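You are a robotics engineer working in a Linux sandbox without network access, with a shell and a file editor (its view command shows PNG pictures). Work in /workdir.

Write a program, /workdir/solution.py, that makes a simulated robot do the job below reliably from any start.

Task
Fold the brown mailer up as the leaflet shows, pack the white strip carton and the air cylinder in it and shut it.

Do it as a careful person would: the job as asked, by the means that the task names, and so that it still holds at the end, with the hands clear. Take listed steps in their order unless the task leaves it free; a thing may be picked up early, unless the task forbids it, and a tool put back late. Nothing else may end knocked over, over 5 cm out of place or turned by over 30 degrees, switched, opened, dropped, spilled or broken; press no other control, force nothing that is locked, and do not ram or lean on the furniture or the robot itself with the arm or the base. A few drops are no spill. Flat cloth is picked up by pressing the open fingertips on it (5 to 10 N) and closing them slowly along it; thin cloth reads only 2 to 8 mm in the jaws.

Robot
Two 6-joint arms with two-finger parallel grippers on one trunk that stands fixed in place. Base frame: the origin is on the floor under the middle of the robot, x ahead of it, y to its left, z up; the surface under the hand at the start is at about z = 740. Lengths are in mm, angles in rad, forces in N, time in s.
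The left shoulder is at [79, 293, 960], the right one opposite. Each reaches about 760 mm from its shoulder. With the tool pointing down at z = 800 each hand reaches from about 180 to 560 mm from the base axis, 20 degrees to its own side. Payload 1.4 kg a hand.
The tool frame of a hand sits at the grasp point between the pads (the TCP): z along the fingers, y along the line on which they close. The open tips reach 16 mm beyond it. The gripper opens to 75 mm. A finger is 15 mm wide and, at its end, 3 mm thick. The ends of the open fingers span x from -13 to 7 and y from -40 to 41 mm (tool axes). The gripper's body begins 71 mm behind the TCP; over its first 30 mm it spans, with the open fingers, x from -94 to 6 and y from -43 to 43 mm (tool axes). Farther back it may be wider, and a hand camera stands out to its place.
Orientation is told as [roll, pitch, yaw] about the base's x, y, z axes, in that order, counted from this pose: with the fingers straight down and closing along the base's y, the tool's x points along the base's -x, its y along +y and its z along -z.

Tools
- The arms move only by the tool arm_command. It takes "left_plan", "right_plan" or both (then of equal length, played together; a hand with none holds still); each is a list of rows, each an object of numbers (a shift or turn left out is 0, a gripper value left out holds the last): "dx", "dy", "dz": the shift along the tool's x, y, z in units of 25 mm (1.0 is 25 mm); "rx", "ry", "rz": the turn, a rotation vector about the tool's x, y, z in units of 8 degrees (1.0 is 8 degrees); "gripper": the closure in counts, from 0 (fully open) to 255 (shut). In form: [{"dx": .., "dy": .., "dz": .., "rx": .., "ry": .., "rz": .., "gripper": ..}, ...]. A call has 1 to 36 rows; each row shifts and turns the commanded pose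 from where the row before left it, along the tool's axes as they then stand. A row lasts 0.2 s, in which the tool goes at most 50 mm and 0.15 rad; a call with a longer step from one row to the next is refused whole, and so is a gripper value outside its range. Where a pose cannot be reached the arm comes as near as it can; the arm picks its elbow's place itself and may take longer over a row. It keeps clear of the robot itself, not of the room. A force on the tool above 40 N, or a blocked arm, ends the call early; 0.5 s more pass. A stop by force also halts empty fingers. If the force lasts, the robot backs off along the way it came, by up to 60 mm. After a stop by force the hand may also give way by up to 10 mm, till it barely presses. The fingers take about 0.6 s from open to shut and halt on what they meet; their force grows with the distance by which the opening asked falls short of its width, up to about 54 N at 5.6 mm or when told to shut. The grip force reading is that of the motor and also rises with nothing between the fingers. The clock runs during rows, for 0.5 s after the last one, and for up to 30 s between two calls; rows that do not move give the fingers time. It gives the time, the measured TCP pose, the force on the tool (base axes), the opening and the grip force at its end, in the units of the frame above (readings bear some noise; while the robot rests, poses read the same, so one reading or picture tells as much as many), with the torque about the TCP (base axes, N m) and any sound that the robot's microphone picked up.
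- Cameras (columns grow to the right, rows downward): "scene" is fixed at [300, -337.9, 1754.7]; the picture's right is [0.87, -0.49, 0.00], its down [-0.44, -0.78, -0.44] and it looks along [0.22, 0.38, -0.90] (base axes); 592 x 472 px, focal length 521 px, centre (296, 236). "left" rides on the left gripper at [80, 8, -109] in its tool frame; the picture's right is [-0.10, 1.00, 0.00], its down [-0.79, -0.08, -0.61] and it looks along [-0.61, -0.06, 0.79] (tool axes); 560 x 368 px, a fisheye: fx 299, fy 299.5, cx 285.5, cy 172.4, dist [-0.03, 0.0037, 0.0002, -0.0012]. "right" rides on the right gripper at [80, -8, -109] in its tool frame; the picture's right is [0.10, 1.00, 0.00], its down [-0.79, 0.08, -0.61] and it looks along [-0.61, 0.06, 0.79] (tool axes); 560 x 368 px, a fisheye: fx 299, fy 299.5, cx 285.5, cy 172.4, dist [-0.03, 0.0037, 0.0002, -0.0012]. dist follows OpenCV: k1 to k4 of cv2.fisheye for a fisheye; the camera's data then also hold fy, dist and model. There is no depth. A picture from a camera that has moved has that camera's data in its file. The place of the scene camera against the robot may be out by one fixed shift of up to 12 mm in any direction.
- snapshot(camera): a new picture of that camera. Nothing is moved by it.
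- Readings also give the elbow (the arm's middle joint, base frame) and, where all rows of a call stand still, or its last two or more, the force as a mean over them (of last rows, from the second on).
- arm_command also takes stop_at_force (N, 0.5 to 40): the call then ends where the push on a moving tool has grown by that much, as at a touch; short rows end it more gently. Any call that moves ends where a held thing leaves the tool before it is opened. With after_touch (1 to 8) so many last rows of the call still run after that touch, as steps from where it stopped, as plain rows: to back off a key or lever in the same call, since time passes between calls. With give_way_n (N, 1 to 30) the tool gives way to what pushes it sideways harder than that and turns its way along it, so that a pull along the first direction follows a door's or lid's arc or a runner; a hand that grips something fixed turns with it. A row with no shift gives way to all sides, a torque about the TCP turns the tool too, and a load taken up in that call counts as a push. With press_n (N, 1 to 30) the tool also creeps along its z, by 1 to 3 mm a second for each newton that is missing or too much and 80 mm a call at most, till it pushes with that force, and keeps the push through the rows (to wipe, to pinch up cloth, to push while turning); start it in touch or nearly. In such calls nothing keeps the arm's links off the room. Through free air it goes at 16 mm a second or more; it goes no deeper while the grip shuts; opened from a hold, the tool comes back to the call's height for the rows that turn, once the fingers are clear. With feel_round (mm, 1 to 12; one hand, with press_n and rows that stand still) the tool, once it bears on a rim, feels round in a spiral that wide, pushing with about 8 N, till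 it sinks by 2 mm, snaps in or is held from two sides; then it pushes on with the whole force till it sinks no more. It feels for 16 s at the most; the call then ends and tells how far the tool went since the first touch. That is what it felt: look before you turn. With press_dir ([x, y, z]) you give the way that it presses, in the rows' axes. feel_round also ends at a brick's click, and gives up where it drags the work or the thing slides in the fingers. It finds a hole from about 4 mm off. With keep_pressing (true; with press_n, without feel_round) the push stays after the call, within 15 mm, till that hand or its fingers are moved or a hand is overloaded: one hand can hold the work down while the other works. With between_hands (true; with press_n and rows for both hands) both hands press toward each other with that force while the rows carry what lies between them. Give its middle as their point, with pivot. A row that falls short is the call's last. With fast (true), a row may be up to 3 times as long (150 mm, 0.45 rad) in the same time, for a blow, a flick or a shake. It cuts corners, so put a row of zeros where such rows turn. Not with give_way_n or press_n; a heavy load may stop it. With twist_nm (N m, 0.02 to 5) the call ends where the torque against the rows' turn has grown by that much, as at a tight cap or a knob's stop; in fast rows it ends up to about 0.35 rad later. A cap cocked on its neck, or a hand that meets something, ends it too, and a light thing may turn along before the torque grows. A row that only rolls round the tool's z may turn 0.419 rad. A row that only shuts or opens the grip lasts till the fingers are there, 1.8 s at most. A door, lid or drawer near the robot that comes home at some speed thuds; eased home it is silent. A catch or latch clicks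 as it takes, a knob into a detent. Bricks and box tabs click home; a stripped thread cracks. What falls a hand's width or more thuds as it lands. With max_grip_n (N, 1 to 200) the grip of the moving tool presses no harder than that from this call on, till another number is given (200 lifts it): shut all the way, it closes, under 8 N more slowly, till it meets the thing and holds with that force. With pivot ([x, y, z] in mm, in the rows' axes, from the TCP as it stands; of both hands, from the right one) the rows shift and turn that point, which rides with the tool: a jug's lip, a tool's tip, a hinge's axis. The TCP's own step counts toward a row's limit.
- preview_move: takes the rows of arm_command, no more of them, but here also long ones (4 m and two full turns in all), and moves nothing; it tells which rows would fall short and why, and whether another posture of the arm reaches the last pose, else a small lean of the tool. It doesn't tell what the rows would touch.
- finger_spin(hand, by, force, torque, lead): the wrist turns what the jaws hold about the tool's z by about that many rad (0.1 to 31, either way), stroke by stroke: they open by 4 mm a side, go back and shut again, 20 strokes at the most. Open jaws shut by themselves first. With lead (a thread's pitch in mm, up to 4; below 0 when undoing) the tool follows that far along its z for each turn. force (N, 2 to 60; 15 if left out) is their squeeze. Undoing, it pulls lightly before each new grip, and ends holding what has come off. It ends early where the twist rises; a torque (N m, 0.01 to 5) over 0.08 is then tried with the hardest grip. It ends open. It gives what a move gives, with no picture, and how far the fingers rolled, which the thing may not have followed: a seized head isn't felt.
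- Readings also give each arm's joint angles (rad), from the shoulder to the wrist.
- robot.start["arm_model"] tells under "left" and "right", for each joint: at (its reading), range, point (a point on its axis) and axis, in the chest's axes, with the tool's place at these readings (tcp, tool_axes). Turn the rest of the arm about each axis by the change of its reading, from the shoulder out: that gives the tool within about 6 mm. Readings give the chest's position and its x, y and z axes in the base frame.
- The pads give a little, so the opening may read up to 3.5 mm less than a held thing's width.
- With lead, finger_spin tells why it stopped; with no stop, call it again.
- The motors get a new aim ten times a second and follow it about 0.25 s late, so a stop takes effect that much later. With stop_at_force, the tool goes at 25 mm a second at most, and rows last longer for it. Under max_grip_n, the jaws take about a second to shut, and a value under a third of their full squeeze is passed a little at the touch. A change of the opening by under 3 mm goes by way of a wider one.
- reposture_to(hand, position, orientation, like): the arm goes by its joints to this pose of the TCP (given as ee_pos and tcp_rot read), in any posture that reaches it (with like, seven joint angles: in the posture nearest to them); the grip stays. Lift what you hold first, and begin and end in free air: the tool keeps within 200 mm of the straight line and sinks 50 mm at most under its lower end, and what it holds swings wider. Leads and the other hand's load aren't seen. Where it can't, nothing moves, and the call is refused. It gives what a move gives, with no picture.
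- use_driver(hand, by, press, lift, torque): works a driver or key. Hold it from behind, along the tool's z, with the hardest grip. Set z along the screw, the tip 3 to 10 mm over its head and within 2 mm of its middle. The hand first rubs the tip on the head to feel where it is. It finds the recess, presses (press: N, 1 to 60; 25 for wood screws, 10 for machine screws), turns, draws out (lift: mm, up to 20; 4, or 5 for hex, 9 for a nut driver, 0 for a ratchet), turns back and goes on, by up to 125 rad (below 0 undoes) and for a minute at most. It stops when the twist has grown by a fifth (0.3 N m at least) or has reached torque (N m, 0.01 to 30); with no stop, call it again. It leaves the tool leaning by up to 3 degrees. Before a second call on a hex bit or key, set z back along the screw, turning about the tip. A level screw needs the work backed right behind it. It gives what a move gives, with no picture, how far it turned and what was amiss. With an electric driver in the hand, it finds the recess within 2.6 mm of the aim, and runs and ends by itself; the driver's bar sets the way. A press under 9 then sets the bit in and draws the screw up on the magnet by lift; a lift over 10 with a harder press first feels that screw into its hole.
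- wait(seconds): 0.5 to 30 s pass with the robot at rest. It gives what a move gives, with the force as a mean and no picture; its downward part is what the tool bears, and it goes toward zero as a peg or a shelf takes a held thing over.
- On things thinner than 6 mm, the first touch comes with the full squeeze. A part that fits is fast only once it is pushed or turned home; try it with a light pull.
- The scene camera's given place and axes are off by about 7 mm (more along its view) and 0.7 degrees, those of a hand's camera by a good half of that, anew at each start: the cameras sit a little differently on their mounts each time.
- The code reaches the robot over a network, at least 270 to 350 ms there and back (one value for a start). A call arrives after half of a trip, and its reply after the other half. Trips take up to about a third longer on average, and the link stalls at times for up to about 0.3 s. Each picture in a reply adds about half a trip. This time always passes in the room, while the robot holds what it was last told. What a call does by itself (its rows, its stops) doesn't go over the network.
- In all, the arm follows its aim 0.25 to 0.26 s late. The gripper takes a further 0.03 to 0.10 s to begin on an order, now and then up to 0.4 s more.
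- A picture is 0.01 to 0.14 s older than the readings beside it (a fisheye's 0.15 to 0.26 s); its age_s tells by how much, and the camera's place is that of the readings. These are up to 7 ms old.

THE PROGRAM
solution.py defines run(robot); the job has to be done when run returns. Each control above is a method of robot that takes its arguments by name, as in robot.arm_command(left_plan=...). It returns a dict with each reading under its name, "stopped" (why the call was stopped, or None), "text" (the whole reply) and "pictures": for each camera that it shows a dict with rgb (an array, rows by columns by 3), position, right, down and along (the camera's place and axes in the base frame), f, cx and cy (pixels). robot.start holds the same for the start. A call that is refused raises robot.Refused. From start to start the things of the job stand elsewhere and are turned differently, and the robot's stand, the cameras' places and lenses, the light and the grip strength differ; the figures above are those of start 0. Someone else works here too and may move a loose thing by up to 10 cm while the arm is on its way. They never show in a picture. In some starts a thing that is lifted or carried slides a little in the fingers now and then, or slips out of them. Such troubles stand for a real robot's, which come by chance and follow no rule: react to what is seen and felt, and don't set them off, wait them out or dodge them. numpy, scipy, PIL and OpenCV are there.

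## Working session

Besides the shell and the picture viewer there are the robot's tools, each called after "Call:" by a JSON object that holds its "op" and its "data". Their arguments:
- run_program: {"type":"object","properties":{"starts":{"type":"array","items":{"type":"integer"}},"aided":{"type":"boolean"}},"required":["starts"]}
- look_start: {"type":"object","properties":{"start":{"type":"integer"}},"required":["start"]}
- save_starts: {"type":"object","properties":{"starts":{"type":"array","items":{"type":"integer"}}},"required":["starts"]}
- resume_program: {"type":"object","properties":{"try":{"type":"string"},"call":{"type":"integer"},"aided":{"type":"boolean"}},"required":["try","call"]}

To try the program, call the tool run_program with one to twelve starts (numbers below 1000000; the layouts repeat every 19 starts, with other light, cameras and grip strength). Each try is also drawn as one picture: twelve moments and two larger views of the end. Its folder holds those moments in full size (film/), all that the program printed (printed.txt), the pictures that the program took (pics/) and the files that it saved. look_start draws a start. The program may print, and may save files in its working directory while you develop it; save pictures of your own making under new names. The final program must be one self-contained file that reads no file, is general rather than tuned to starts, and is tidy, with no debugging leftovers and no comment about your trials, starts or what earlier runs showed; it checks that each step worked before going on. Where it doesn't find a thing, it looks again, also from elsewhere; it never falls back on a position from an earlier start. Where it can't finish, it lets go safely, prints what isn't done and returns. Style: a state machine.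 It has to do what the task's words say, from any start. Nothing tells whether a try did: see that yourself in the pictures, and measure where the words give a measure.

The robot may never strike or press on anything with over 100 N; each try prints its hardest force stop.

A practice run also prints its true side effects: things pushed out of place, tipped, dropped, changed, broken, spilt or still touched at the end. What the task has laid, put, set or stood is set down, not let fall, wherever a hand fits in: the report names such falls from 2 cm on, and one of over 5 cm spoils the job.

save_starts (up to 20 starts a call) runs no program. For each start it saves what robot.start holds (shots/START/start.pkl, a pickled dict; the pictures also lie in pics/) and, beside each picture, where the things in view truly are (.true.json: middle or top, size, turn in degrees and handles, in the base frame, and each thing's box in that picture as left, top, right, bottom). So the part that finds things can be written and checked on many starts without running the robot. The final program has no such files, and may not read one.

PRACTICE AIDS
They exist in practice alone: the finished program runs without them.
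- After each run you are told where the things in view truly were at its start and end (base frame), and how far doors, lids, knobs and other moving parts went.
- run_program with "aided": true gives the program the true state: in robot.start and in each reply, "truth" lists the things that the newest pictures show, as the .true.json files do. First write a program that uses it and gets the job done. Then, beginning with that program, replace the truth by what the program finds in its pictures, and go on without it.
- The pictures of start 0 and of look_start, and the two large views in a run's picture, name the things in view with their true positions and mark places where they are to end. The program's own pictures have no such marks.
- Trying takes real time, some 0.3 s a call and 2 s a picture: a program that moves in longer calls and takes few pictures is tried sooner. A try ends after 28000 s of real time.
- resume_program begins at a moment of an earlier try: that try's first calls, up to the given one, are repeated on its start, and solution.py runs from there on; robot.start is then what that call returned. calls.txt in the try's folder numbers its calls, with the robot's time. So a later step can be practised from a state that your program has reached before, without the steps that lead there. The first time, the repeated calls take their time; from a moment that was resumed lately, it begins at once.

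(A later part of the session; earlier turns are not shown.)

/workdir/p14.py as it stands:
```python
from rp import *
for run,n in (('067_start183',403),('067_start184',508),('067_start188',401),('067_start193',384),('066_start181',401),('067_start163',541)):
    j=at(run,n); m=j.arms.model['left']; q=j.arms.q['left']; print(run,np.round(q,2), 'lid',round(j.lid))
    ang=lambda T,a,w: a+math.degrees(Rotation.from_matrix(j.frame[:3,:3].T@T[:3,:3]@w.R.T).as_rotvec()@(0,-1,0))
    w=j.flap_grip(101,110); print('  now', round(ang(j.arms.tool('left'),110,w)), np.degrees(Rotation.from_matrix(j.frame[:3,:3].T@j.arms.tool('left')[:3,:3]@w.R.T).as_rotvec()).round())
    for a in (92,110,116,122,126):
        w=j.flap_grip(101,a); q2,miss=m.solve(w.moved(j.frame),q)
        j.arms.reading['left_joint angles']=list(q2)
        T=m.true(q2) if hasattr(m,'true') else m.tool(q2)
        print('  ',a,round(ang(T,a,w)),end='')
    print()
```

```bash
cd /workdir && sed -i '1a from scipy.spatial.transform import Rotation' p14.py && python3 p14.py
```

```text
067_start183 [ 0.1  0.8  2.4 -1.4  0.3  1.1] lid 93
  now 104 [ 6.  6. -1.]
   92 92   110 109   116 115   122 121   126 125
067_start184 [ 0.1  0.7  2.4 -1.5  0.3  1. ] lid 93
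  now 106 [ 6.  4. -0.]
   92 92   110 109   116 115   122 121   126 125
067_start188 [ 0.1  0.7  2.4 -1.5  0.3  1. ] lid 93
  now 107 [ 6.  3. -0.]
   92 91   110 109   116 115   122 121   126 125
067_start193 [ 0.1  0.7  2.4 -1.5  0.2  1. ] lid 93
  now 106 [ 7.  4. -1.]
   92 91   110 109   116 115   122 121   126 125
066_start181 [ 0.1  0.7  2.5 -1.5  0.2  1. ] lid 93
  now 106 [ 7.  4. -1.]
   92 91   110 109   116 115   122 121   126 125
067_start163 [ 0.1  0.7  2.4 -1.5  0.4  1.1] lid 93
  now 107 [ 7.  3. -1.]
   92 91   110 109   116 115   122 121   126 125
```

Call:
{"op": "run_program", "data": {"starts": [183,184,202,221,203,198,199,200,204,209,211,213], "aided": true}}

```text
start 183: the program ran to its end; ended at 1020 s after 426 calls; force stops 0; side effects: none; picture: runs/068_start183/film.png
truly, at the start (base frame, mm): brown mailer middle [295.0, -13.0, 741.0], turned -88.0 degrees; white strip carton middle [498.0, -335.0, 750.0], turned -36.0 degrees; brown mailer inside top [299.0, -12.0, 743.0], turned -88.0 degrees; air cylinder middle [407.0, 323.0, 749.0], turned 85.0 degrees; green plug gauge middle [432.0, -528.0, 782.0], turned -90.0 degrees; red plug gauge middle [432.0, -458.0, 782.0], turned -90.0 degrees; yellow oil bottle middle [462.0, -602.0, 790.0], turned -90.0 degrees; brown mailer left outer wall middle [290.0, 122.0, 741.0], turned to -0.0 degrees (shut 90.0, open 0.0); brown mailer left wall top middle [289.0, 157.0, 741.0], turned to 0.0 degrees (shut 90.0, open 0.0); brown mailer left back ear middle [380.0, 116.0, 741.0], turned to 0.0 degrees (shut 90.0, open 0.0); brown mailer left inner wall middle [288.0, 191.0, 741.0], turned to 0.0 degrees (shut 90.0, open 0.0); brown mailer left front ear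 middle [202.0, 111.0, 741.0], turned to -0.0 degrees (shut 90.0, open 0.0); brown mailer back wall middle [385.0, -10.0, 741.0], turned to -0.0 degrees (shut 90.0, open 0.0); brown mailer front wall middle [204.0, -15.0, 741.0], turned to 0.0 degrees (shut 90.0, open 0.0); brown mailer left lid wing middle [471.0, 108.0, 741.0], turned to 0.0 degrees (shut 90.0, open 0.0); brown mailer lid middle [474.0, -7.0, 741.0], turned to -0.0 degrees (shut 90.0, open 0.0)
truly, at the end (base frame, mm): brown mailer middle [393.0, 20.0, 741.0], turned -90.0 degrees; leaflet middle [245.0, 611.0, 873.0], turned 180.0 degrees; green plug gauge middle [432.0, -528.0, 782.0], turned -90.0 degrees; red plug gauge middle [432.0, -458.0, 782.0], turned -90.0 degrees; yellow oil bottle middle [462.0, -602.0, 790.0], turned -90.0 degrees; brown mailer left wall top middle [393.0, 120.0, 805.0], turned to 78.1 degrees (shut 90.0, open 0.0); brown mailer left front ear middle [357.0, 120.0, 774.0], turned to 89.5 degrees (shut 90.0, open 0.0); brown mailer left outer wall middle [393.0, 124.0, 773.0], turned to 89.6 degrees (shut 90.0, open 0.0); brown mailer left inner wall middle [393.0, 116.0, 775.0], turned to 101.1 degrees (shut 90.0, open 0.0)
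truly, parts that move: brown mailer left outer wall turns from 90 (shut) to 0 (open) degrees: -0 at the start, -0 to 90.6 on the way, 89.6 at the end; brown mailer left wall top turns from 90 (shut) to 0 (open) degrees: 0 at the start, -0.3 to 80 on the way, 78.1 at the end; brown mailer left back ear turns from 90 (shut) to 0 (open) degrees: 0 at the start, -10.2 to 145.3 on the way, 89.5 at the end; brown mailer left inner wall turns from 90 (shut) to 0 (open) degrees: 0 at the start, -0.5 to 131.9 on the way, 101.1 at the end; brown mailer left front ear turns from 90 (shut) to 0 (open) degrees: -0 at the start, -6.7 to 145.6 on the way, 89.5 at the end; brown mailer back wall turns from 90 (shut) to 0 (open) degrees: -0 at the start, -0 to 139.8 on the way, 87.2 at the end; brown mailer front wall turns from 90 (shut) to 0 (open) degrees: 0 at the start, 0 to 138.1 on the way, 83.4 at the end; brown mailer left lid wing turns from 90 (shut) to 0 (open) degrees: 0 at the start, 0 to 145.6 on the way, 89.1 at the end
END shut t=1020 ['M(393,20,0.0)', 'LFe=90', 'Li=101', 'Lo=90', 'Lt=78']

start 184: the program ran to its end; ended at 1100 s after 475 calls; force stops 0; side effects: none; picture: runs/068_start184/film.png
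truly, at the start (base frame, mm): brown mailer middle [237.0, -3.0, 741.0], turned -84.0 degrees; white strip carton middle [483.0, -280.0, 750.0], turned -22.0 degrees; brown mailer inside top [241.0, -2.0, 743.0], turned -84.0 degrees; air cylinder middle [222.0, 322.0, 749.0], turned -94.0 degrees; brown mailer right back ear middle [339.0, -119.0, 741.0], turned to 0.0 degrees (shut 90.0, open 0.0); brown mailer right outer wall middle [251.0, -137.0, 741.0], turned to -0.0 degrees (shut 90.0, open 0.0); brown mailer back wall middle [327.0, 7.0, 741.0], turned to -0.0 degrees (shut 90.0, open 0.0); brown mailer right wall top middle [255.0, -172.0, 741.0], turned to 0.0 degrees (shut 90.0, open 0.0); brown mailer right lid wing middle [428.0, -98.0, 741.0], turned to 0.0 degrees (shut 90.0, open 0.0); brown mailer right inner wall middle [259.0, -206.0, 741.0], turned to 0.0 degrees (shut 90.0, open 0.0); brown mailer lid middle [415.0, 16.0, 741.0], turned to -0.0 degrees (shut 90.0, open 0.0); brown mailer right front ear middle [162.0, -138.0, 741.0], turned to -0.0 degrees (shut 90.0, open 0.0); brown mailer left back ear middle [312.0, 132.0, 741.0], turned to 0.0 degrees (shut 90.0, open 0.0); brown mailer front wall middle [147.0, -13.0, 741.0], turned to 0.0 degrees (shut 90.0, open 0.0); brown mailer left wall top middle [218.0, 166.0, 741.0], turned to 0.0 degrees (shut 90.0, open 0.0); brown mailer left outer wall middle [222.0, 131.0, 741.0], turned to -0.0 degrees (shut 90.0, open 0.0)
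truly, at the end (base frame, mm): brown mailer middle [392.0, 24.0, 741.0], turned -89.0 degrees; green plug gauge middle [382.0, -528.0, 782.0], turned -90.0 degrees; red plug gauge middle [382.0, -458.0, 782.0], turned -90.0 degrees; leaflet middle [195.0, 611.0, 873.0], turned 180.0 degrees; yellow oil bottle middle [412.0, -602.0, 790.0], turned -90.0 degrees; brown mailer left wall top middle [391.0, 124.0, 805.0], turned to 77.9 degrees (shut 90.0, open 0.0); brown mailer left front ear middle [354.0, 124.0, 775.0], turned to 89.5 degrees (shut 90.0, open 0.0); brown mailer left outer wall middle [390.0, 128.0, 773.0], turned to 89.6 degrees (shut 90.0, open 0.0); brown mailer left inner wall middle [391.0, 120.0, 775.0], turned to 101.3 degrees (shut 90.0, open 0.0)
truly, parts that move: brown mailer right back ear turns from 90 (shut) to 0 (open) degrees: 0 at the start, -10.7 to 133.9 on the way, 89.5 at the end; brown mailer right outer wall turns from 90 (shut) to 0 (open) degrees: -0 at the start, -0 to 90.4 on the way, 89.6 at the end; brown mailer back wall turns from 90 (shut) to 0 (open) degrees: -0 at the start, -0 to 140 on the way, 86.5 at the end; brown mailer right wall top turns from 90 (shut) to 0 (open) degrees: 0 at the start, -0.1 to 80.5 on the way, 78.7 at the end; brown mailer right lid wing turns from 90 (shut) to 0 (open) degrees: 0 at the start, 0 to 147.8 on the way, 89.1 at the end; brown mailer right inner wall turns from 90 (shut) to 0 (open) degrees: 0 at the start, 0 to 134.4 on the way, 100.6 at the end; brown mailer lid turns from 90 (shut) to 0 (open) degrees: -0 at the start, -0 to 95.8 on the way, 95.7 at the end; brown mailer right front ear turns from 90 (shut) to 0 (open) degrees: -0 at the start, -6.5 to 144.2 on the way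, 89.5 at the end
TROUBLE 219 crease_side left an edge of the blank could not be lifted [('crease_side', 1661), ('take_edge', 1411)]
END shut t=1100 ['M(392,24,1.0)', 'LFe=90', 'Li=101', 'Lo=90', 'Lt=78']

start 202: the program ran to its end; ended at 1117 s after 472 calls; force stops 0; side effects: none; picture: runs/068_start202/film.png
truly, at the start (base frame, mm): brown mailer middle [295.0, -13.0, 741.0], turned -88.0 degrees; white strip carton middle [498.0, -335.0, 750.0], turned -36.0 degrees; brown mailer inside top [299.0, -12.0, 743.0], turned -88.0 degrees; air cylinder middle [407.0, 323.0, 749.0], turned 85.0 degrees; green plug gauge middle [432.0, -528.0, 782.0], turned -90.0 degrees; red plug gauge middle [432.0, -458.0, 782.0], turned -90.0 degrees; yellow oil bottle middle [462.0, -602.0, 790.0], turned -90.0 degrees; brown mailer left front ear middle [202.0, 111.0, 741.0], turned to -0.0 degrees (shut 90.0, open 0.0); brown mailer left outer wall middle [290.0, 122.0, 741.0], turned to -0.0 degrees (shut 90.0, open 0.0); brown mailer left wall top middle [289.0, 157.0, 741.0], turned to 0.0 degrees (shut 90.0, open 0.0); brown mailer left inner wall middle [288.0, 191.0, 741.0], turned to 0.0 degrees (shut 90.0, open 0.0); brown mailer front wall middle [204.0, -15.0, 741.0], turned to 0.0 degrees (shut 90.0, open 0.0); brown mailer left back ear middle [380.0, 116.0, 741.0], turned to 0.0 degrees (shut 90.0, open 0.0); brown mailer back wall middle [385.0, -10.0, 741.0], turned to -0.0 degrees (shut 90.0, open 0.0); brown mailer left lid wing middle [471.0, 108.0, 741.0], turned to 0.0 degrees (shut 90.0, open 0.0); brown mailer right front ear middle [210.0, -141.0, 741.0], turned to -0.0 degrees (shut 90.0, open 0.0)
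truly, at the end (base frame, mm): brown mailer middle [398.0, 8.0, 741.0], turned -97.0 degrees; leaflet middle [245.0, 611.0, 873.0], turned 180.0 degrees; green plug gauge middle [432.0, -528.0, 782.0], turned -90.0 degrees; red plug gauge middle [432.0, -458.0, 782.0], turned -90.0 degrees; yellow oil bottle middle [462.0, -602.0, 790.0], turned -90.0 degrees; brown mailer left wall top middle [410.0, 107.0, 805.0], turned to 77.5 degrees (shut 90.0, open 0.0); brown mailer left front ear middle [374.0, 112.0, 775.0], turned to 89.5 degrees (shut 90.0, open 0.0); brown mailer left outer wall middle [411.0, 110.0, 773.0], turned to 89.6 degrees (shut 90.0, open 0.0); brown mailer left inner wall middle [410.0, 103.0, 775.0], turned to 101.7 degrees (shut 90.0, open 0.0)
truly, parts that move: brown mailer left front ear turns from 90 (shut) to 0 (open) degrees: -0 at the start, -5.6 to 149.6 on the way, 89.5 at the end; brown mailer left outer wall turns from 90 (shut) to 0 (open) degrees: -0 at the start, -0 to 90.7 on the way, 89.6 at the end; brown mailer left wall top turns from 90 (shut) to 0 (open) degrees: 0 at the start, 0 to 79.9 on the way, 77.5 at the end; brown mailer left inner wall turns from 90 (shut) to 0 (open) degrees: 0 at the start, 0 to 133.5 on the way, 101.7 at the end; brown mailer front wall turns from 90 (shut) to 0 (open) degrees: 0 at the start, 0 to 137.5 on the way, 83.4 at the end; brown mailer left back ear turns from 90 (shut) to 0 (open) degrees: 0 at the start, -10.1 to 147.3 on the way, 89.5 at the end; brown mailer back wall turns from 90 (shut) to 0 (open) degrees: -0 at the start, -0.1 to 139.7 on the way, 85.9 at the end; brown mailer left lid wing turns from 90 (shut) to 0 (open) degrees: 0 at the start, -0.1 to 144.4 on the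 way, 89.1 at the end
TROUBLE 420 tuck lid and flap are not between the jaws [('tuck', 1934), ('take_wedge', 1908)]
END shut t=1117 ['M(398,8,-7.0)', 'LFe=90', 'Li=102', 'Lo=90', 'Lt=78']

start 221: the program ran to its end; ended at 1086 s after 453 calls; force stops 1, the hardest at 40 N; side effects: none; picture: runs/068_start221/film.png
truly, at the start (base frame, mm): brown mailer middle [295.0, -13.0, 741.0], turned -88.0 degrees; white strip carton middle [498.0, -335.0, 750.0], turned -36.0 degrees; brown mailer inside top [299.0, -12.0, 743.0], turned -88.0 degrees; air cylinder middle [407.0, 323.0, 749.0], turned 85.0 degrees; brown mailer right outer wall middle [299.0, -148.0, 741.0], turned to -0.0 degrees (shut 90.0, open 0.0); brown mailer left outer wall middle [290.0, 122.0, 741.0], turned to -0.0 degrees (shut 90.0, open 0.0); brown mailer left front ear middle [202.0, 111.0, 741.0], turned to -0.0 degrees (shut 90.0, open 0.0); brown mailer right wall top middle [300.0, -182.0, 741.0], turned to 0.0 degrees (shut 90.0, open 0.0); brown mailer left wall top middle [289.0, 157.0, 741.0], turned to 0.0 degrees (shut 90.0, open 0.0); brown mailer right back ear middle [388.0, -136.0, 741.0], turned to 0.0 degrees (shut 90.0, open 0.0); brown mailer right front ear middle [210.0, -141.0, 741.0], turned to -0.0 degrees (shut 90.0, open 0.0); brown mailer right inner wall middle [301.0, -217.0, 741.0], turned to 0.0 degrees (shut 90.0, open 0.0); brown mailer front wall middle [204.0, -15.0, 741.0], turned to 0.0 degrees (shut 90.0, open 0.0); brown mailer left inner wall middle [288.0, 191.0, 741.0], turned to 0.0 degrees (shut 90.0, open 0.0); brown mailer left back ear middle [380.0, 116.0, 741.0], turned to 0.0 degrees (shut 90.0, open 0.0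); brown mailer back wall middle [385.0, -10.0, 741.0], turned to -0.0 degrees (shut 90.0, open 0.0)
truly, at the end (base frame, mm): brown mailer middle [398.0, 7.0, 741.0], turned -91.0 degrees; leaflet middle [245.0, 611.0, 873.0], turned 180.0 degrees; green plug gauge middle [432.0, -528.0, 782.0], turned -90.0 degrees; red plug gauge middle [432.0, -458.0, 782.0], turned -90.0 degrees; yellow oil bottle middle [462.0, -602.0, 790.0], turned -90.0 degrees; brown mailer left wall top middle [399.0, 108.0, 805.0], turned to 77.3 degrees (shut 90.0, open 0.0); brown mailer left front ear middle [363.0, 108.0, 774.0], turned to 89.5 degrees (shut 90.0, open 0.0); brown mailer left outer wall middle [400.0, 111.0, 773.0], turned to 89.7 degrees (shut 90.0, open 0.0); brown mailer left inner wall middle [399.0, 104.0, 775.0], turned to 101.9 degrees (shut 90.0, open 0.0)
truly, parts that move: brown mailer right outer wall turns from 90 (shut) to 0 (open) degrees: -0 at the start, -0 to 90.5 on the way, 89.6 at the end; brown mailer left outer wall turns from 90 (shut) to 0 (open) degrees: -0 at the start, -0 to 90.6 on the way, 89.7 at the end; brown mailer left front ear turns from 90 (shut) to 0 (open) degrees: -0 at the start, -5.9 to 147.6 on the way, 89.5 at the end; brown mailer right wall top turns from 90 (shut) to 0 (open) degrees: 0 at the start, -0.3 to 82 on the way, 80 at the end; brown mailer left wall top turns from 90 (shut) to 0 (open) degrees: 0 at the start, 0 to 79.7 on the way, 77.3 at the end; brown mailer right back ear turns from 90 (shut) to 0 (open) degrees: 0 at the start, -10.3 to 135.2 on the way, 89.5 at the end; brown mailer right front ear turns from 90 (shut) to 0 (open) degrees: -0 at the start, -5.9 to 142.5 on the way, 89.5 at the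 end; brown mailer right inner wall turns from 90 (shut) to 0 (open) degrees: 0 at the start, 0 to 134.7 on the way, 99.2 at the end
TROUBLE 73 turn_blank a move was cut short (stopped in row 13 (left hand): the force on the tool passed its limit at 40 N  [('turn_blank', 1356), ('drag', 1339), ('go', 371)]
END shut t=1086 ['M(398,7,-1.0)', 'LFe=90', 'Li=102', 'Lo=90', 'Lt=77']

start 203: the program ran to its end; ended at 973 s after 409 calls; force stops 0; side effects: none; picture: runs/068_start203/film.png
truly, at the start (base frame, mm): brown mailer middle [237.0, -3.0, 741.0], turned -84.0 degrees; white strip carton middle [483.0, -280.0, 750.0], turned -22.0 degrees; brown mailer inside top [241.0, -2.0, 743.0], turned -84.0 degrees; air cylinder middle [222.0, 322.0, 749.0], turned -94.0 degrees; green plug gauge middle [382.0, -528.0, 782.0], turned -90.0 degrees; red plug gauge middle [382.0, -458.0, 782.0], turned -90.0 degrees; yellow oil bottle middle [412.0, -602.0, 790.0], turned -90.0 degrees; brown mailer left back ear middle [312.0, 132.0, 741.0], turned to 0.0 degrees (shut 90.0, open 0.0); brown mailer left outer wall middle [222.0, 131.0, 741.0], turned to -0.0 degrees (shut 90.0, open 0.0); brown mailer left wall top middle [218.0, 166.0, 741.0], turned to 0.0 degrees (shut 90.0, open 0.0); brown mailer left inner wall middle [215.0, 200.0, 741.0], turned to 0.0 degrees (shut 90.0, open 0.0); brown mailer left lid wing middle [403.0, 131.0, 741.0], turned to 0.0 degrees (shut 90.0, open 0.0); brown mailer back wall middle [327.0, 7.0, 741.0], turned to -0.0 degrees (shut 90.0, open 0.0); brown mailer left front ear middle [134.0, 113.0, 741.0], turned to -0.0 degrees (shut 90.0, open 0.0); brown mailer lid middle [415.0, 16.0, 741.0],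 turned to -0.0 degrees (shut 90.0, open 0.0); brown mailer front wall middle [147.0, -13.0, 741.0], turned to 0.0 degrees (shut 90.0, open 0.0)
truly, at the end (base frame, mm): brown mailer middle [390.0, 17.0, 741.0], turned -89.0 degrees; green plug gauge middle [382.0, -528.0, 782.0], turned -90.0 degrees; leaflet middle [195.0, 611.0, 873.0], turned 180.0 degrees; red plug gauge middle [382.0, -458.0, 782.0], turned -90.0 degrees; yellow oil bottle middle [412.0, -602.0, 790.0], turned -90.0 degrees; brown mailer left wall top middle [388.0, 117.0, 805.0], turned to 79.6 degrees (shut 90.0, open 0.0); brown mailer left front ear middle [352.0, 116.0, 775.0], turned to 89.8 degrees (shut 90.0, open 0.0); brown mailer left outer wall middle [388.0, 120.0, 773.0], turned to 89.6 degrees (shut 90.0, open 0.0); brown mailer left inner wall middle [388.0, 113.0, 775.0], turned to 99.7 degrees (shut 90.0, open 0.0)
truly, parts that move: brown mailer left back ear turns from 90 (shut) to 0 (open) degrees: 0 at the start, -8.7 to 145.3 on the way, 89.5 at the end; brown mailer left outer wall turns from 90 (shut) to 0 (open) degrees: -0 at the start, -0 to 90.5 on the way, 89.6 at the end; brown mailer left wall top turns from 90 (shut) to 0 (open) degrees: 0 at the start, 0 to 81.4 on the way, 79.6 at the end; brown mailer left inner wall turns from 90 (shut) to 0 (open) degrees: 0 at the start, 0 to 131.3 on the way, 99.7 at the end; brown mailer left lid wing turns from 90 (shut) to 0 (open) degrees: 0 at the start, 0 to 146.2 on the way, 89.1 at the end; brown mailer back wall turns from 90 (shut) to 0 (open) degrees: -0 at the start, -0 to 139 on the way, 90.3 at the end; brown mailer left front ear turns from 90 (shut) to 0 (open) degrees: -0 at the start, -7.3 to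 149.4 on the way, 89.8 at the end; brown mailer lid turns from 90 (shut) to 0 (open) degrees: -0 at the start, -0 to 92 on the way, 92 at the end
END shut t=973 ['M(390,17,1.0)', 'LFe=90', 'Li=100', 'Lo=90', 'Lt=80', 'Lw=89']

start 198: the program ran to its end; ended at 1033 s after 459 calls; force stops 1, the hardest at 40 N; side effects: none; picture: runs/068_start198/film.png
truly, at the start (base frame, mm): brown mailer middle [386.0, -60.0, 741.0], turned -85.0 degrees; white strip carton middle [686.0, -251.0, 750.0], turned -177.0 degrees; brown mailer inside top [390.0, -60.0, 743.0], turned -85.0 degrees; air cylinder middle [616.0, 219.0, 749.0], turned -121.0 degrees; leaflet middle [345.0, 611.0, 873.0], turned 180.0 degrees; red plug gauge middle [532.0, -458.0, 782.0], turned -90.0 degrees; brown mailer right inner wall middle [405.0, -264.0, 741.0], turned to 0.0 degrees (shut 90.0, open 0.0); green plug gauge middle [532.0, -528.0, 782.0], turned -90.0 degrees; brown mailer right front ear middle [309.0, -194.0, 741.0], turned to -0.0 degrees (shut 90.0, open 0.0); brown mailer right wall top middle [402.0, -229.0, 741.0], turned to 0.0 degrees (shut 90.0, open 0.0); brown mailer right outer wall middle [399.0, -195.0, 741.0], turned to -0.0 degrees (shut 90.0, open 0.0); brown mailer left inner wall middle [367.0, 143.0, 741.0], turned to 0.0 degrees (shut 90.0, open 0.0); brown mailer left wall top middle [370.0, 109.0, 741.0], turned to 0.0 degrees (shut 90.0, open 0.0); brown mailer right back ear middle [487.0, -178.0, 741.0], turned to 0.0 degrees (shut 90.0, open 0.0); brown mailer left outer wall middle [374.0, 74.0, 741.0], turned to -0.0 degrees (shut 90.0, open 0.0); brown mailer left front ear middle [286.0, 57.0, 741.0], turned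 to -0.0 degrees (shut 90.0, open 0.0)
truly, at the end (base frame, mm): brown mailer middle [388.0, 4.0, 741.0], turned -91.0 degrees; white strip carton middle [686.0, -251.0, 750.0], turned -177.0 degrees; brown mailer inside top [392.0, 4.0, 743.0], turned -91.0 degrees; air cylinder middle [559.0, 318.0, 749.0], turned 156.0 degrees; brown mailer right wall top middle [386.0, -139.0, 794.0], turned to 33.9 degrees (shut 90.0, open 0.0); brown mailer right front ear middle [314.0, -98.0, 779.0], turned to 82.9 degrees (shut 90.0, open 0.0); brown mailer right inner wall middle [386.0, -110.0, 806.0], turned to 78.6 degrees (shut 90.0, open 0.0); brown mailer right outer wall middle [386.0, -119.0, 766.0], turned to 51.1 degrees (shut 90.0, open 0.0); brown mailer right lid wing middle [452.0, -112.0, 862.0], turned to 0.1 degrees (shut 90.0, open 0.0); brown mailer front wall middle [302.0, 5.0, 756.0], turned to 28.7 degrees (shut 90.0, open 0.0); leaflet middle [345.0, 611.0, 873.0], turned 180.0 degrees; brown mailer tuck flap middle [454.0, 3.0, 947.0], turned to -1.0 degrees (shut 90.0, open 0.0); brown mailer lid middle [454.0, 3.0, 862.0], turned to 6.5 degrees (shut 90.0, open 0.0); brown mailer back wall middle [451.0, 3.0, 773.0], turned to 83.7 degrees (shut 90.0, open 0.0); red plug gauge middle [532.0, -458.0, 782.0], turned -90.0 degrees; brown mailer left lid wing middle [453.0, 118.0, 862.0], turned to 4.7 degrees (shut 90.0, open 0.0)
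truly, parts that move: brown mailer right inner wall turns from 90 (shut) to 0 (open) degrees: 0 at the start, 0 to 136.2 on the way, 78.6 at the end; brown mailer right front ear turns from 90 (shut) to 0 (open) degrees: -0 at the start, -0 to 140.9 on the way, 82.9 at the end; brown mailer right wall top turns from 90 (shut) to 0 (open) degrees: 0 at the start, -0.1 to 61.1 on the way, 33.9 at the end; brown mailer right outer wall turns from 90 (shut) to 0 (open) degrees: -0 at the start, -0 to 90.5 on the way, 51.1 at the end; brown mailer left inner wall turns from 90 (shut) to 0 (open) degrees: 0 at the start, 0 to 123.6 on the way, 101 at the end; brown mailer left wall top turns from 90 (shut) to 0 (open) degrees: 0 at the start, 0 to 79.9 on the way, 78.3 at the end; brown mailer right back ear turns from 90 (shut) to 0 (open) degrees: 0 at the start, -8.9 to 132.4 on the way, 81.8 at the end; brown mailer left outer wall turns from 90 (shut) to 0 (open) degrees: -0 at the start, -0.5 to 91.6 on the way, 89.6 at the end
TROUBLE 210 ears left a move was cut short (stopped in row 12 (left hand): the force on the tool passed its limit at 40 N  [('ears', 1645), ('front_ear', 1591), ('move', 983)]
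TROUBLE 342 crease_side right an edge of the blank could not be lifted [('crease_side', 1661), ('take_edge', 1411)]
TROUBLE 417 roll_side right a move was cut short (stopped in row 4 (right hand): the held thing left the tool; the commanded pos [('roll_side', 1706), ('latch', 1719), ('move', 983)]
TROUBLE 430 roll_side right the front wall was missed [('roll_side', 1691), ('ready', 1577), ('slide', 1535)]
END roll_side right t=1032 ['M(388,4,-0.7)', 'B=84', 'flap=-1', 'F=29', 'lid=6', 'RBe=82', 'RFe=83', 'Ri=79', 'Ro=51', 'Rt=34']

start 199: the program ran to its end; ended at 1116 s after 468 calls; force stops 1, the hardest at 40 N; side effects: none; picture: runs/068_start199/film.png
truly, at the start (base frame, mm): brown mailer middle [433.0, 15.0, 741.0], turned -61.0 degrees; white strip carton middle [575.0, -217.0, 752.0], turned 112.0 degrees; brown mailer inside top [436.0, 17.0, 743.0], turned -61.0 degrees; air cylinder middle [496.0, 403.0, 749.0], turned 145.0 degrees; green plug gauge middle [532.0, -478.0, 782.0], turned -90.0 degrees; red plug gauge middle [532.0, -408.0, 782.0], turned -90.0 degrees; leaflet middle [345.0, 661.0, 873.0], turned 180.0 degrees; yellow oil bottle middle [562.0, -552.0, 790.0], turned -90.0 degrees; brown mailer left inner wall middle [333.0, 193.0, 741.0], turned to 0.0 degrees (shut 90.0, open 0.0); brown mailer right front ear middle [417.0, -138.0, 741.0], turned to -0.0 degrees (shut 90.0, open 0.0); brown mailer right inner wall middle [533.0, -163.0, 741.0], turned to -0.0 degrees (shut 90.0, open 0.0); brown mailer left wall top middle [350.0, 164.0, 741.0], turned to 0.0 degrees (shut 90.0, open 0.0); brown mailer right wall top middle [516.0, -133.0, 741.0], turned to -0.0 degrees (shut 90.0, open 0.0)
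truly, at the end (base frame, mm): brown mailer middle [396.0, 18.0, 741.0], turned -93.0 degrees; leaflet middle [345.0, 661.0, 873.0], turned 180.0 degrees; brown mailer left wall top middle [401.0, 118.0, 805.0], turned to 78.6 degrees (shut 90.0, open 0.0); brown mailer left front ear middle [365.0, 120.0, 775.0], turned to 89.6 degrees (shut 90.0, open 0.0); green plug gauge middle [532.0, -478.0, 782.0], turned -90.0 degrees; brown mailer left outer wall middle [401.0, 121.0, 773.0], turned to 89.6 degrees (shut 90.0, open 0.0); brown mailer left inner wall middle [401.0, 114.0, 775.0], turned to 100.7 degrees (shut 90.0, open 0.0); red plug gauge middle [532.0, -408.0, 782.0], turned -90.0 degrees; yellow oil bottle middle [562.0, -552.0, 790.0], turned -90.0 degrees
truly, parts that move: brown mailer left inner wall turns from 90 (shut) to 0 (open) degrees: 0 at the start, 0 to 132.3 on the way, 100.7 at the end; brown mailer right front ear turns from 90 (shut) to 0 (open) degrees: -0 at the start, -6.5 to 144.2 on the way, 89.6 at the end; brown mailer right inner wall turns from 90 (shut) to 0 (open) degrees: -0 at the start, -0 to 137.4 on the way, 100.7 at the end; brown mailer left wall top turns from 90 (shut) to 0 (open) degrees: 0 at the start, 0 to 81.6 on the way, 78.6 at the end; brown mailer right wall top turns from 90 (shut) to 0 (open) degrees: -0 at the start, -0 to 80.7 on the way, 78.5 at the end; brown mailer left back ear turns from 90 (shut) to 0 (open) degrees: 0 at the start, -10 to 145.6 on the way, 89.5 at the end; brown mailer left outer wall turns from 90 (shut) to 0 (open) degrees: -0 at the start, -0.8 to 90.6 on the way, 89.6 at the end; brown mailer left lid wing turns from 90 (shut) to 0 (open) degrees: 0 at the start, -0.2 to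 145.4 on the way, 89.1 at the end
TROUBLE 50 turn_blank a move was cut short (stopped in row 14 (left hand): the force on the tool passed its limit at 40 N  [('turn_blank', 1356), ('drag', 1339), ('go', 371)]
TROUBLE 419 tuck lid and flap are not between the jaws [('tuck', 1934), ('take_wedge', 1908)]
END shut t=1116 ['M(396,18,-3.0)', 'LFe=90', 'Li=101', 'Lo=90', 'Lt=79']

start 200: the program ran to its end; ended at 1045 s after 435 calls; force stops 0; side effects: none; picture: runs/068_start200/film.png
truly, at the start (base frame, mm): brown mailer middle [421.0, -210.0, 741.0], turned -72.0 degrees; white strip carton middle [613.0, -381.0, 750.0], turned 14.0 degrees; brown mailer inside top [425.0, -209.0, 743.0], turned -72.0 degrees; air cylinder middle [569.0, 239.0, 749.0], turned 120.0 degrees; leaflet middle [345.0, 511.0, 873.0], turned 180.0 degrees; brown mailer right front ear middle [375.0, -358.0, 741.0], turned to -0.0 degrees (shut 90.0, open 0.0); red plug gauge middle [532.0, -558.0, 782.0], turned -90.0 degrees; brown mailer right inner wall middle [483.0, -405.0, 741.0], turned to 0.0 degrees (shut 90.0, open 0.0); brown mailer right wall top middle [473.0, -372.0, 741.0], turned to 0.0 degrees (shut 90.0, open 0.0); brown mailer front wall middle [335.0, -238.0, 741.0], turned to 0.0 degrees (shut 90.0, open 0.0); green plug gauge middle [532.0, -628.0, 782.0], turned -90.0 degrees; brown mailer right outer wall middle [462.0, -339.0, 741.0], turned to -0.0 degrees (shut 90.0, open 0.0)
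truly, at the end (base frame, mm): brown mailer middle [397.0, 13.0, 741.0], turned -91.0 degrees; leaflet middle [345.0, 511.0, 873.0], turned 180.0 degrees; brown mailer left wall top middle [399.0, 113.0, 805.0], turned to 75.8 degrees (shut 90.0, open 0.0); brown mailer left front ear middle [362.0, 114.0, 775.0], turned to 89.5 degrees (shut 90.0, open 0.0); red plug gauge middle [532.0, -558.0, 782.0], turned -90.0 degrees; brown mailer left outer wall middle [399.0, 117.0, 773.0], turned to 89.7 degrees (shut 90.0, open 0.0); brown mailer left lid wing middle [401.0, 106.0, 779.0], turned to 89.1 degrees (shut 90.0, open 0.0); green plug gauge middle [532.0, -628.0, 782.0], turned -90.0 degrees
truly, parts that move: brown mailer right front ear turns from 90 (shut) to 0 (open) degrees: -0 at the start, -7.7 to 148 on the way, 89.7 at the end; brown mailer right inner wall turns from 90 (shut) to 0 (open) degrees: 0 at the start, 0 to 137.6 on the way, 99.9 at the end; brown mailer right wall top turns from 90 (shut) to 0 (open) degrees: 0 at the start, 0 to 81.3 on the way, 79.4 at the end; brown mailer front wall turns from 90 (shut) to 0 (open) degrees: 0 at the start, 0 to 138.5 on the way, 83.4 at the end; brown mailer right outer wall turns from 90 (shut) to 0 (open) degrees: -0 at the start, -0.1 to 90.4 on the way, 89.6 at the end; brown mailer right back ear turns from 90 (shut) to 0 (open) degrees: 0 at the start, -8.8 to 134.4 on the way, 89.5 at the end; brown mailer left back ear turns from 90 (shut) to 0 (open) degrees: 0 at the start, -8.8 to 143.3 on the way, 89.5 at the end; brown mailer left lid wing turns from 90 (shut) to 0 (open) degrees: 0 at the start, 0 to 148.6 on the way, 89.1 at the end
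END shut t=1044 ['M(397,13,-1.0)', 'LFe=90', 'Li=103', 'Lo=90', 'Lt=76', 'Lw=89']

start 204: the program ran to its end; ended at 1082 s after 466 calls; force stops 0; side effects: none; picture: runs/068_start204/film.png
truly, at the start (base frame, mm): brown mailer middle [404.0, 7.0, 741.0], turned -117.0 degrees; white strip carton middle [688.0, -392.0, 750.0], turned 51.0 degrees; brown mailer inside top [408.0, 6.0, 743.0], turned -117.0 degrees; air cylinder middle [419.0, 340.0, 749.0], turned -118.0 degrees; red plug gauge middle [532.0, -508.0, 782.0], turned -90.0 degrees; green plug gauge middle [532.0, -578.0, 782.0], turned -90.0 degrees; brown mailer left front ear middle [383.0, 160.0, 741.0], turned to -0.0 degrees (shut 90.0, open 0.0); brown mailer front wall middle [324.0, 49.0, 741.0], turned to 0.0 degrees (shut 90.0, open 0.0); yellow oil bottle middle [562.0, -652.0, 790.0], turned -90.0 degrees; brown mailer left outer wall middle [466.0, 127.0, 741.0], turned to -0.0 degrees (shut 90.0, open 0.0); brown mailer left wall top middle [482.0, 158.0, 741.0], turned to 0.0 degrees (shut 90.0, open 0.0); brown mailer left inner wall middle [498.0, 189.0, 741.0], turned to 0.0 degrees (shut 90.0, open 0.0); brown mailer right front ear middle [267.0, -64.0, 741.0], turned to -0.0 degrees (shut 90.0, open 0.0); brown mailer left back ear middle [541.0, 79.0, 741.0], turned to 0.0 degrees (shut 90.0, open 0.0); brown mailer back wall middle [485.0, -34.0, 741.0], turned to -0.0 degrees (shut 90.0, open 0.0); brown mailer right outer wall middle [342.0, -113.0, 741.0], turned to -0.0 degrees (shut 90.0, open 0.0)
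truly, at the end (base frame, mm): brown mailer middle [399.0, 3.0, 741.0], turned -91.0 degrees; leaflet middle [345.0, 561.0, 873.0], turned 180.0 degrees; brown mailer left wall top middle [400.0, 103.0, 805.0], turned to 78.2 degrees (shut 90.0, open 0.0); green plug gauge middle [532.0, -578.0, 782.0], turned -90.0 degrees; red plug gauge middle [532.0, -508.0, 782.0], turned -90.0 degrees; brown mailer left front ear middle [364.0, 103.0, 774.0], turned to 89.5 degrees (shut 90.0, open 0.0); brown mailer left outer wall middle [400.0, 106.0, 773.0], turned to 89.6 degrees (shut 90.0, open 0.0); brown mailer left inner wall middle [400.0, 99.0, 775.0], turned to 101.0 degrees (shut 90.0, open 0.0)
truly, parts that move: brown mailer left front ear turns from 90 (shut) to 0 (open) degrees: -0 at the start, -6.8 to 148 on the way, 89.5 at the end; brown mailer front wall turns from 90 (shut) to 0 (open) degrees: 0 at the start, -0.4 to 138.1 on the way, 83.4 at the end; brown mailer left outer wall turns from 90 (shut) to 0 (open) degrees: -0 at the start, -0.7 to 90.6 on the way, 89.6 at the end; brown mailer left wall top turns from 90 (shut) to 0 (open) degrees: 0 at the start, 0 to 80.3 on the way, 78.2 at the end; brown mailer left inner wall turns from 90 (shut) to 0 (open) degrees: 0 at the start, -0.1 to 126.8 on the way, 101 at the end; brown mailer right front ear turns from 90 (shut) to 0 (open) degrees: -0 at the start, -6.8 to 145.9 on the way, 89.5 at the end; brown mailer left back ear turns from 90 (shut) to 0 (open) degrees: 0 at the start, -6.3 to 146.8 on the way, 89.5 at the end; brown mailer back wall turns from 90 (shut) to 0 (open) degrees: -0 at the start, -0 to 137.9 on the way, 87.8 at the end
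END shut t=1082 ['M(399,3,-1.0)', 'LFe=90', 'Li=101', 'Lo=90', 'Lt=78']

start 209: the program ran to its end; ended at 247 s after 106 calls; force stops 0; side effects: spares box is still touched; picture: runs/068_start209/film.png
truly, at the start (base frame, mm): brown mailer middle [430.0, 6.0, 741.0], turned -116.0 degrees; white strip carton middle [627.0, -292.0, 750.0], turned -51.0 degrees; brown mailer inside top [433.0, 5.0, 743.0], turned -116.0 degrees; air cylinder middle [553.0, 355.0, 749.0], turned -72.0 degrees; leaflet middle [345.0, 661.0, 873.0], turned 180.0 degrees; green plug gauge middle [532.0, -478.0, 782.0], turned -90.0 degrees; red plug gauge middle [532.0, -408.0, 782.0], turned -90.0 degrees; yellow oil bottle middle [562.0, -552.0, 790.0], turned -90.0 degrees; brown mailer right inner wall middle [339.0, -176.0, 741.0], turned to 0.0 degrees (shut 90.0, open 0.0); brown mailer right wall top middle [354.0, -146.0, 741.0], turned to 0.0 degrees (shut 90.0, open 0.0); brown mailer right outer wall middle [370.0, -114.0, 741.0], turned to -0.0 degrees (shut 90.0, open 0.0); brown mailer right back ear middle [454.0, -146.0, 741.0], turned to 0.0 degrees (shut 90.0, open 0.0); brown mailer left front ear middle [406.0, 159.0, 741.0], turned to -0.0 degrees (shut 90.0, open 0.0)
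truly, at the end (base frame, mm): brown mailer middle [338.0, -47.0, 741.0], turned 0.0 degrees; white strip carton middle [639.0, -293.0, 750.0], turned 0.0 degrees; brown mailer inside top [338.0, -43.0, 743.0], turned 0.0 degrees; air cylinder middle [553.0, 355.0, 749.0], turned -72.0 degrees; brown mailer back wall middle [339.0, 17.0, 773.0], turned to 81.5 degrees (shut 90.0, open 0.0); brown mailer front wall middle [338.0, -136.0, 749.0], turned to 13.4 degrees (shut 90.0, open 0.0); brown mailer lid middle [339.0, 23.0, 861.0], turned to 6.8 degrees (shut 90.0, open 0.0); brown mailer left front ear middle [212.0, -135.0, 748.0], turned to -0.0 degrees (shut 90.0, open 0.0); brown mailer left lid wing middle [223.0, 24.0, 862.0], turned to 0.1 degrees (shut 90.0, open 0.0); brown mailer left outer wall middle [203.0, -46.0, 741.0], turned to -0.6 degrees (shut 90.0, open 0.0); brown mailer left back ear middle [212.0, 17.0, 771.0], turned to -1.0 degrees (shut 90.0, open 0.0); brown mailer right lid wing middle [454.0, 23.0, 862.0], turned to 0.1 degrees (shut 90.0, open 0.0); brown mailer right back ear middle [465.0, 17.0, 771.0], turned to -1.0 degrees (shut 90.0, open 0.0); brown mailer tuck flap middle [339.0, 26.0, 946.0], turned to -0.3 degrees (shut 90.0, open 0.0); brown mailer right front ear middle [464.0, -136.0, 749.0], turned to 0.0 degrees (shut 90.0, open 0.0); brown mailer right outer wall middle [473.0, -47.0, 742.0], turned to 0.0 degrees (shut 90.0, open 0.0)
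truly, parts that move: brown mailer right inner wall turns from 90 (shut) to 0 (open) degrees: 0 at the start, 0 to 0 on the way, -0 at the end; brown mailer right wall top turns from 90 (shut) to 0 (open) degrees: 0 at the start, 0 to 0.2 on the way, 0.2 at the end; brown mailer right outer wall turns from 90 (shut) to 0 (open) degrees: -0 at the start, -0 to 0.2 on the way, 0 at the end; brown mailer right back ear turns from 90 (shut) to 0 (open) degrees: 0 at the start, -10.1 to 0.1 on the way, -1 at the end; brown mailer left front ear turns from 90 (shut) to 0 (open) degrees: -0 at the start, -0 to -0 on the way, -0 at the end; brown mailer left outer wall turns from 90 (shut) to 0 (open) degrees: -0 at the start, -0.6 to -0 on the way, -0.6 at the end; brown mailer left wall top turns from 90 (shut) to 0 (open) degrees: 0 at the start, 0 to 0.2 on the way, 0.2 at the end; brown mailer left back ear turns from 90 (shut) to 0 (open) degrees: 0 at the start, -10.1 to 0.1 on the way, -1 at the end
ERROR KeyError('front') [('run', 2064), ('work', 962), ('marked', 2058), ('step', 974), ('front_wall', 1504)]

start 211: the program ran to its end; ended at 1018 s after 432 calls; force stops 1, the hardest at 40 N; side effects: none; picture: runs/068_start211/film.png
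truly, at the start (base frame, mm): brown mailer middle [296.0, -91.0, 741.0], turned -73.0 degrees; white strip carton middle [532.0, -256.0, 750.0], turned -169.0 degrees; brown mailer inside top [300.0, -90.0, 743.0], turned -73.0 degrees; air cylinder middle [354.0, 269.0, 749.0], turned 126.0 degrees; green plug gauge middle [432.0, -578.0, 782.0], turned -90.0 degrees; red plug gauge middle [432.0, -508.0, 782.0], turned -90.0 degrees; brown mailer left outer wall middle [255.0, 38.0, 741.0], turned to -0.0 degrees (shut 90.0, open 0.0); brown mailer left wall top middle [245.0, 71.0, 741.0], turned to 0.0 degrees (shut 90.0, open 0.0); brown mailer left inner wall middle [234.0, 104.0, 741.0], turned to 0.0 degrees (shut 90.0, open 0.0); brown mailer left back ear middle [343.0, 56.0, 741.0], turned to 0.0 degrees (shut 90.0, open 0.0); yellow oil bottle middle [462.0, -652.0, 790.0], turned -90.0 degrees; brown mailer left front ear middle [173.0, 3.0, 741.0], turned to -0.0 degrees (shut 90.0, open 0.0); brown mailer left lid wing middle [433.0, 73.0, 741.0], turned to 0.0 degrees (shut 90.0, open 0.0); brown mailer back wall middle [382.0, -64.0, 741.0], turned to -0.0 degrees (shut 90.0, open 0.0); brown mailer front wall middle [210.0, -118.0, 741.0], turned to 0.0 degrees (shut 90.0, open 0.0); brown mailer lid middle [467.0, -37.0, 741.0], turned to -0.0 degrees (shut 90.0, open 0.0)
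truly, at the end (base frame, mm): brown mailer middle [403.0, 5.0, 741.0], turned -94.0 degrees; leaflet middle [245.0, 561.0, 873.0], turned 180.0 degrees; red plug gauge middle [432.0, -508.0, 782.0], turned -90.0 degrees; green plug gauge middle [432.0, -578.0, 782.0], turned -90.0 degrees; yellow oil bottle middle [462.0, -652.0, 790.0], turned -90.0 degrees; brown mailer left wall top middle [410.0, 105.0, 805.0], turned to 78.4 degrees (shut 90.0, open 0.0); brown mailer left front ear middle [374.0, 108.0, 774.0], turned to 89.5 degrees (shut 90.0, open 0.0); brown mailer left outer wall middle [411.0, 109.0, 773.0], turned to 89.6 degrees (shut 90.0, open 0.0); brown mailer left inner wall middle [410.0, 102.0, 775.0], turned to 100.8 degrees (shut 90.0, open 0.0)
truly, parts that move: brown mailer left outer wall turns from 90 (shut) to 0 (open) degrees: -0 at the start, -0 to 90.6 on the way, 89.6 at the end; brown mailer left wall top turns from 90 (shut) to 0 (open) degrees: 0 at the start, -0.3 to 80.3 on the way, 78.4 at the end; brown mailer left inner wall turns from 90 (shut) to 0 (open) degrees: 0 at the start, -0.5 to 130.6 on the way, 100.8 at the end; brown mailer left back ear turns from 90 (shut) to 0 (open) degrees: 0 at the start, -6.7 to 147.1 on the way, 89.5 at the end; brown mailer left front ear turns from 90 (shut) to 0 (open) degrees: -0 at the start, -6 to 147.7 on the way, 89.5 at the end; brown mailer left lid wing turns from 90 (shut) to 0 (open) degrees: 0 at the start, 0 to 148.8 on the way, 89.1 at the end; brown mailer back wall turns from 90 (shut) to 0 (open) degrees: -0 at the start, -0 to 138.1 on the way, 86.9 at the end; brown mailer front wall turns from 90 (shut) to 0 (open) degrees: 0 at the start, 0 to 137.7 on the way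, 83.4 at the end
TROUBLE 60 turn_blank a move was cut short (stopped in row 10 (left hand): the force on the tool passed its limit at 40 N  [('turn_blank', 1356), ('drag', 1339), ('go', 371)]
END shut t=1017 ['M(403,5,-4.0)', 'LFe=90', 'Li=101', 'Lo=90', 'Lt=78']

start 213: the program ran to its end; ended at 1084 s after 456 calls; force stops 0; side effects: none; picture: runs/068_start213/film.png
truly, at the start (base frame, mm): brown mailer middle [255.0, -80.0, 742.0], turned -103.0 degrees; white strip carton middle [517.0, -266.0, 752.0], turned -74.0 degrees; brown mailer inside top [259.0, -81.0, 743.0], turned -103.0 degrees; air cylinder middle [358.0, 289.0, 749.0], turned -55.0 degrees; brown mailer left wall top middle [295.0, 86.0, 742.0], turned to -0.0 degrees (shut 90.0, open 0.0); brown mailer left outer wall middle [287.0, 52.0, 742.0], turned to -0.0 degrees (shut 90.0, open 0.0); brown mailer left inner wall middle [303.0, 119.0, 742.0], turned to -0.0 degrees (shut 90.0, open 0.0); brown mailer left back ear middle [371.0, 22.0, 742.0], turned to 0.0 degrees (shut 90.0, open 0.0); brown mailer left front ear middle [198.0, 64.0, 742.0], turned to -0.0 degrees (shut 90.0, open 0.0); green plug gauge middle [382.0, -528.0, 782.0], turned -90.0 degrees; red plug gauge middle [382.0, -458.0, 782.0], turned -90.0 degrees; brown mailer left lid wing middle [457.0, -9.0, 741.0], turned to 0.0 degrees (shut 90.0, open 0.0); brown mailer back wall middle [343.0, -101.0, 742.0], turned to -0.0 degrees (shut 90.0, open 0.0); brown mailer front wall middle [167.0, -59.0, 742.0], turned to -0.0 degrees (shut 90.0, open 0.0); yellow oil bottle middle [412.0, -602.0, 790.0], turned -90.0 degrees; brown mailer lid middle [430.0, -121.0, 741.0], turned to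 -0.0 degrees (shut 90.0, open 0.0)
truly, at the end (base frame, mm): brown mailer middle [395.0, 12.0, 741.0], turned -90.0 degrees; green plug gauge middle [382.0, -528.0, 782.0], turned -90.0 degrees; leaflet middle [195.0, 611.0, 873.0], turned 180.0 degrees; red plug gauge middle [382.0, -458.0, 782.0], turned -90.0 degrees; yellow oil bottle middle [412.0, -602.0, 790.0], turned -90.0 degrees; brown mailer left wall top middle [396.0, 112.0, 805.0], turned to 77.8 degrees (shut 90.0, open 0.0); brown mailer left front ear middle [359.0, 113.0, 774.0], turned to 89.5 degrees (shut 90.0, open 0.0); brown mailer left outer wall middle [396.0, 116.0, 773.0], turned to 89.6 degrees (shut 90.0, open 0.0); brown mailer left inner wall middle [396.0, 109.0, 775.0], turned to 101.4 degrees (shut 90.0, open 0.0)
truly, parts that move: brown mailer left wall top turns from 90 (shut) to 0 (open) degrees: -0 at the start, -0 to 79.9 on the way, 77.8 at the end; brown mailer left outer wall turns from 90 (shut) to 0 (open) degrees: -0 at the start, -0 to 90.4 on the way, 89.6 at the end; brown mailer left inner wall turns from 90 (shut) to 0 (open) degrees: -0 at the start, -0.1 to 127.6 on the way, 101.4 at the end; brown mailer left back ear turns from 90 (shut) to 0 (open) degrees: 0 at the start, -8.2 to 137.9 on the way, 89.5 at the end; brown mailer left front ear turns from 90 (shut) to 0 (open) degrees: -0 at the start, -6.5 to 146.3 on the way, 89.5 at the end; brown mailer left lid wing turns from 90 (shut) to 0 (open) degrees: 0 at the start, 0 to 148.1 on the way, 89.1 at the end; brown mailer back wall turns from 90 (shut) to 0 (open) degrees: -0 at the start, -0.1 to 138.8 on the way, 87.3 at the end; brown mailer front wall turns from 90 (shut) to 0 (open) degrees: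 -0 at the start, -0 to 138 on the way, 83.4 at the end
TROUBLE 269 crease_side right an edge of the blank could not be lifted [('crease_side', 1661), ('take_edge', 1411)]
END shut t=1084 ['M(395,12,0.0)', 'LFe=90', 'Li=101', 'Lo=90', 'Lt=78']
```

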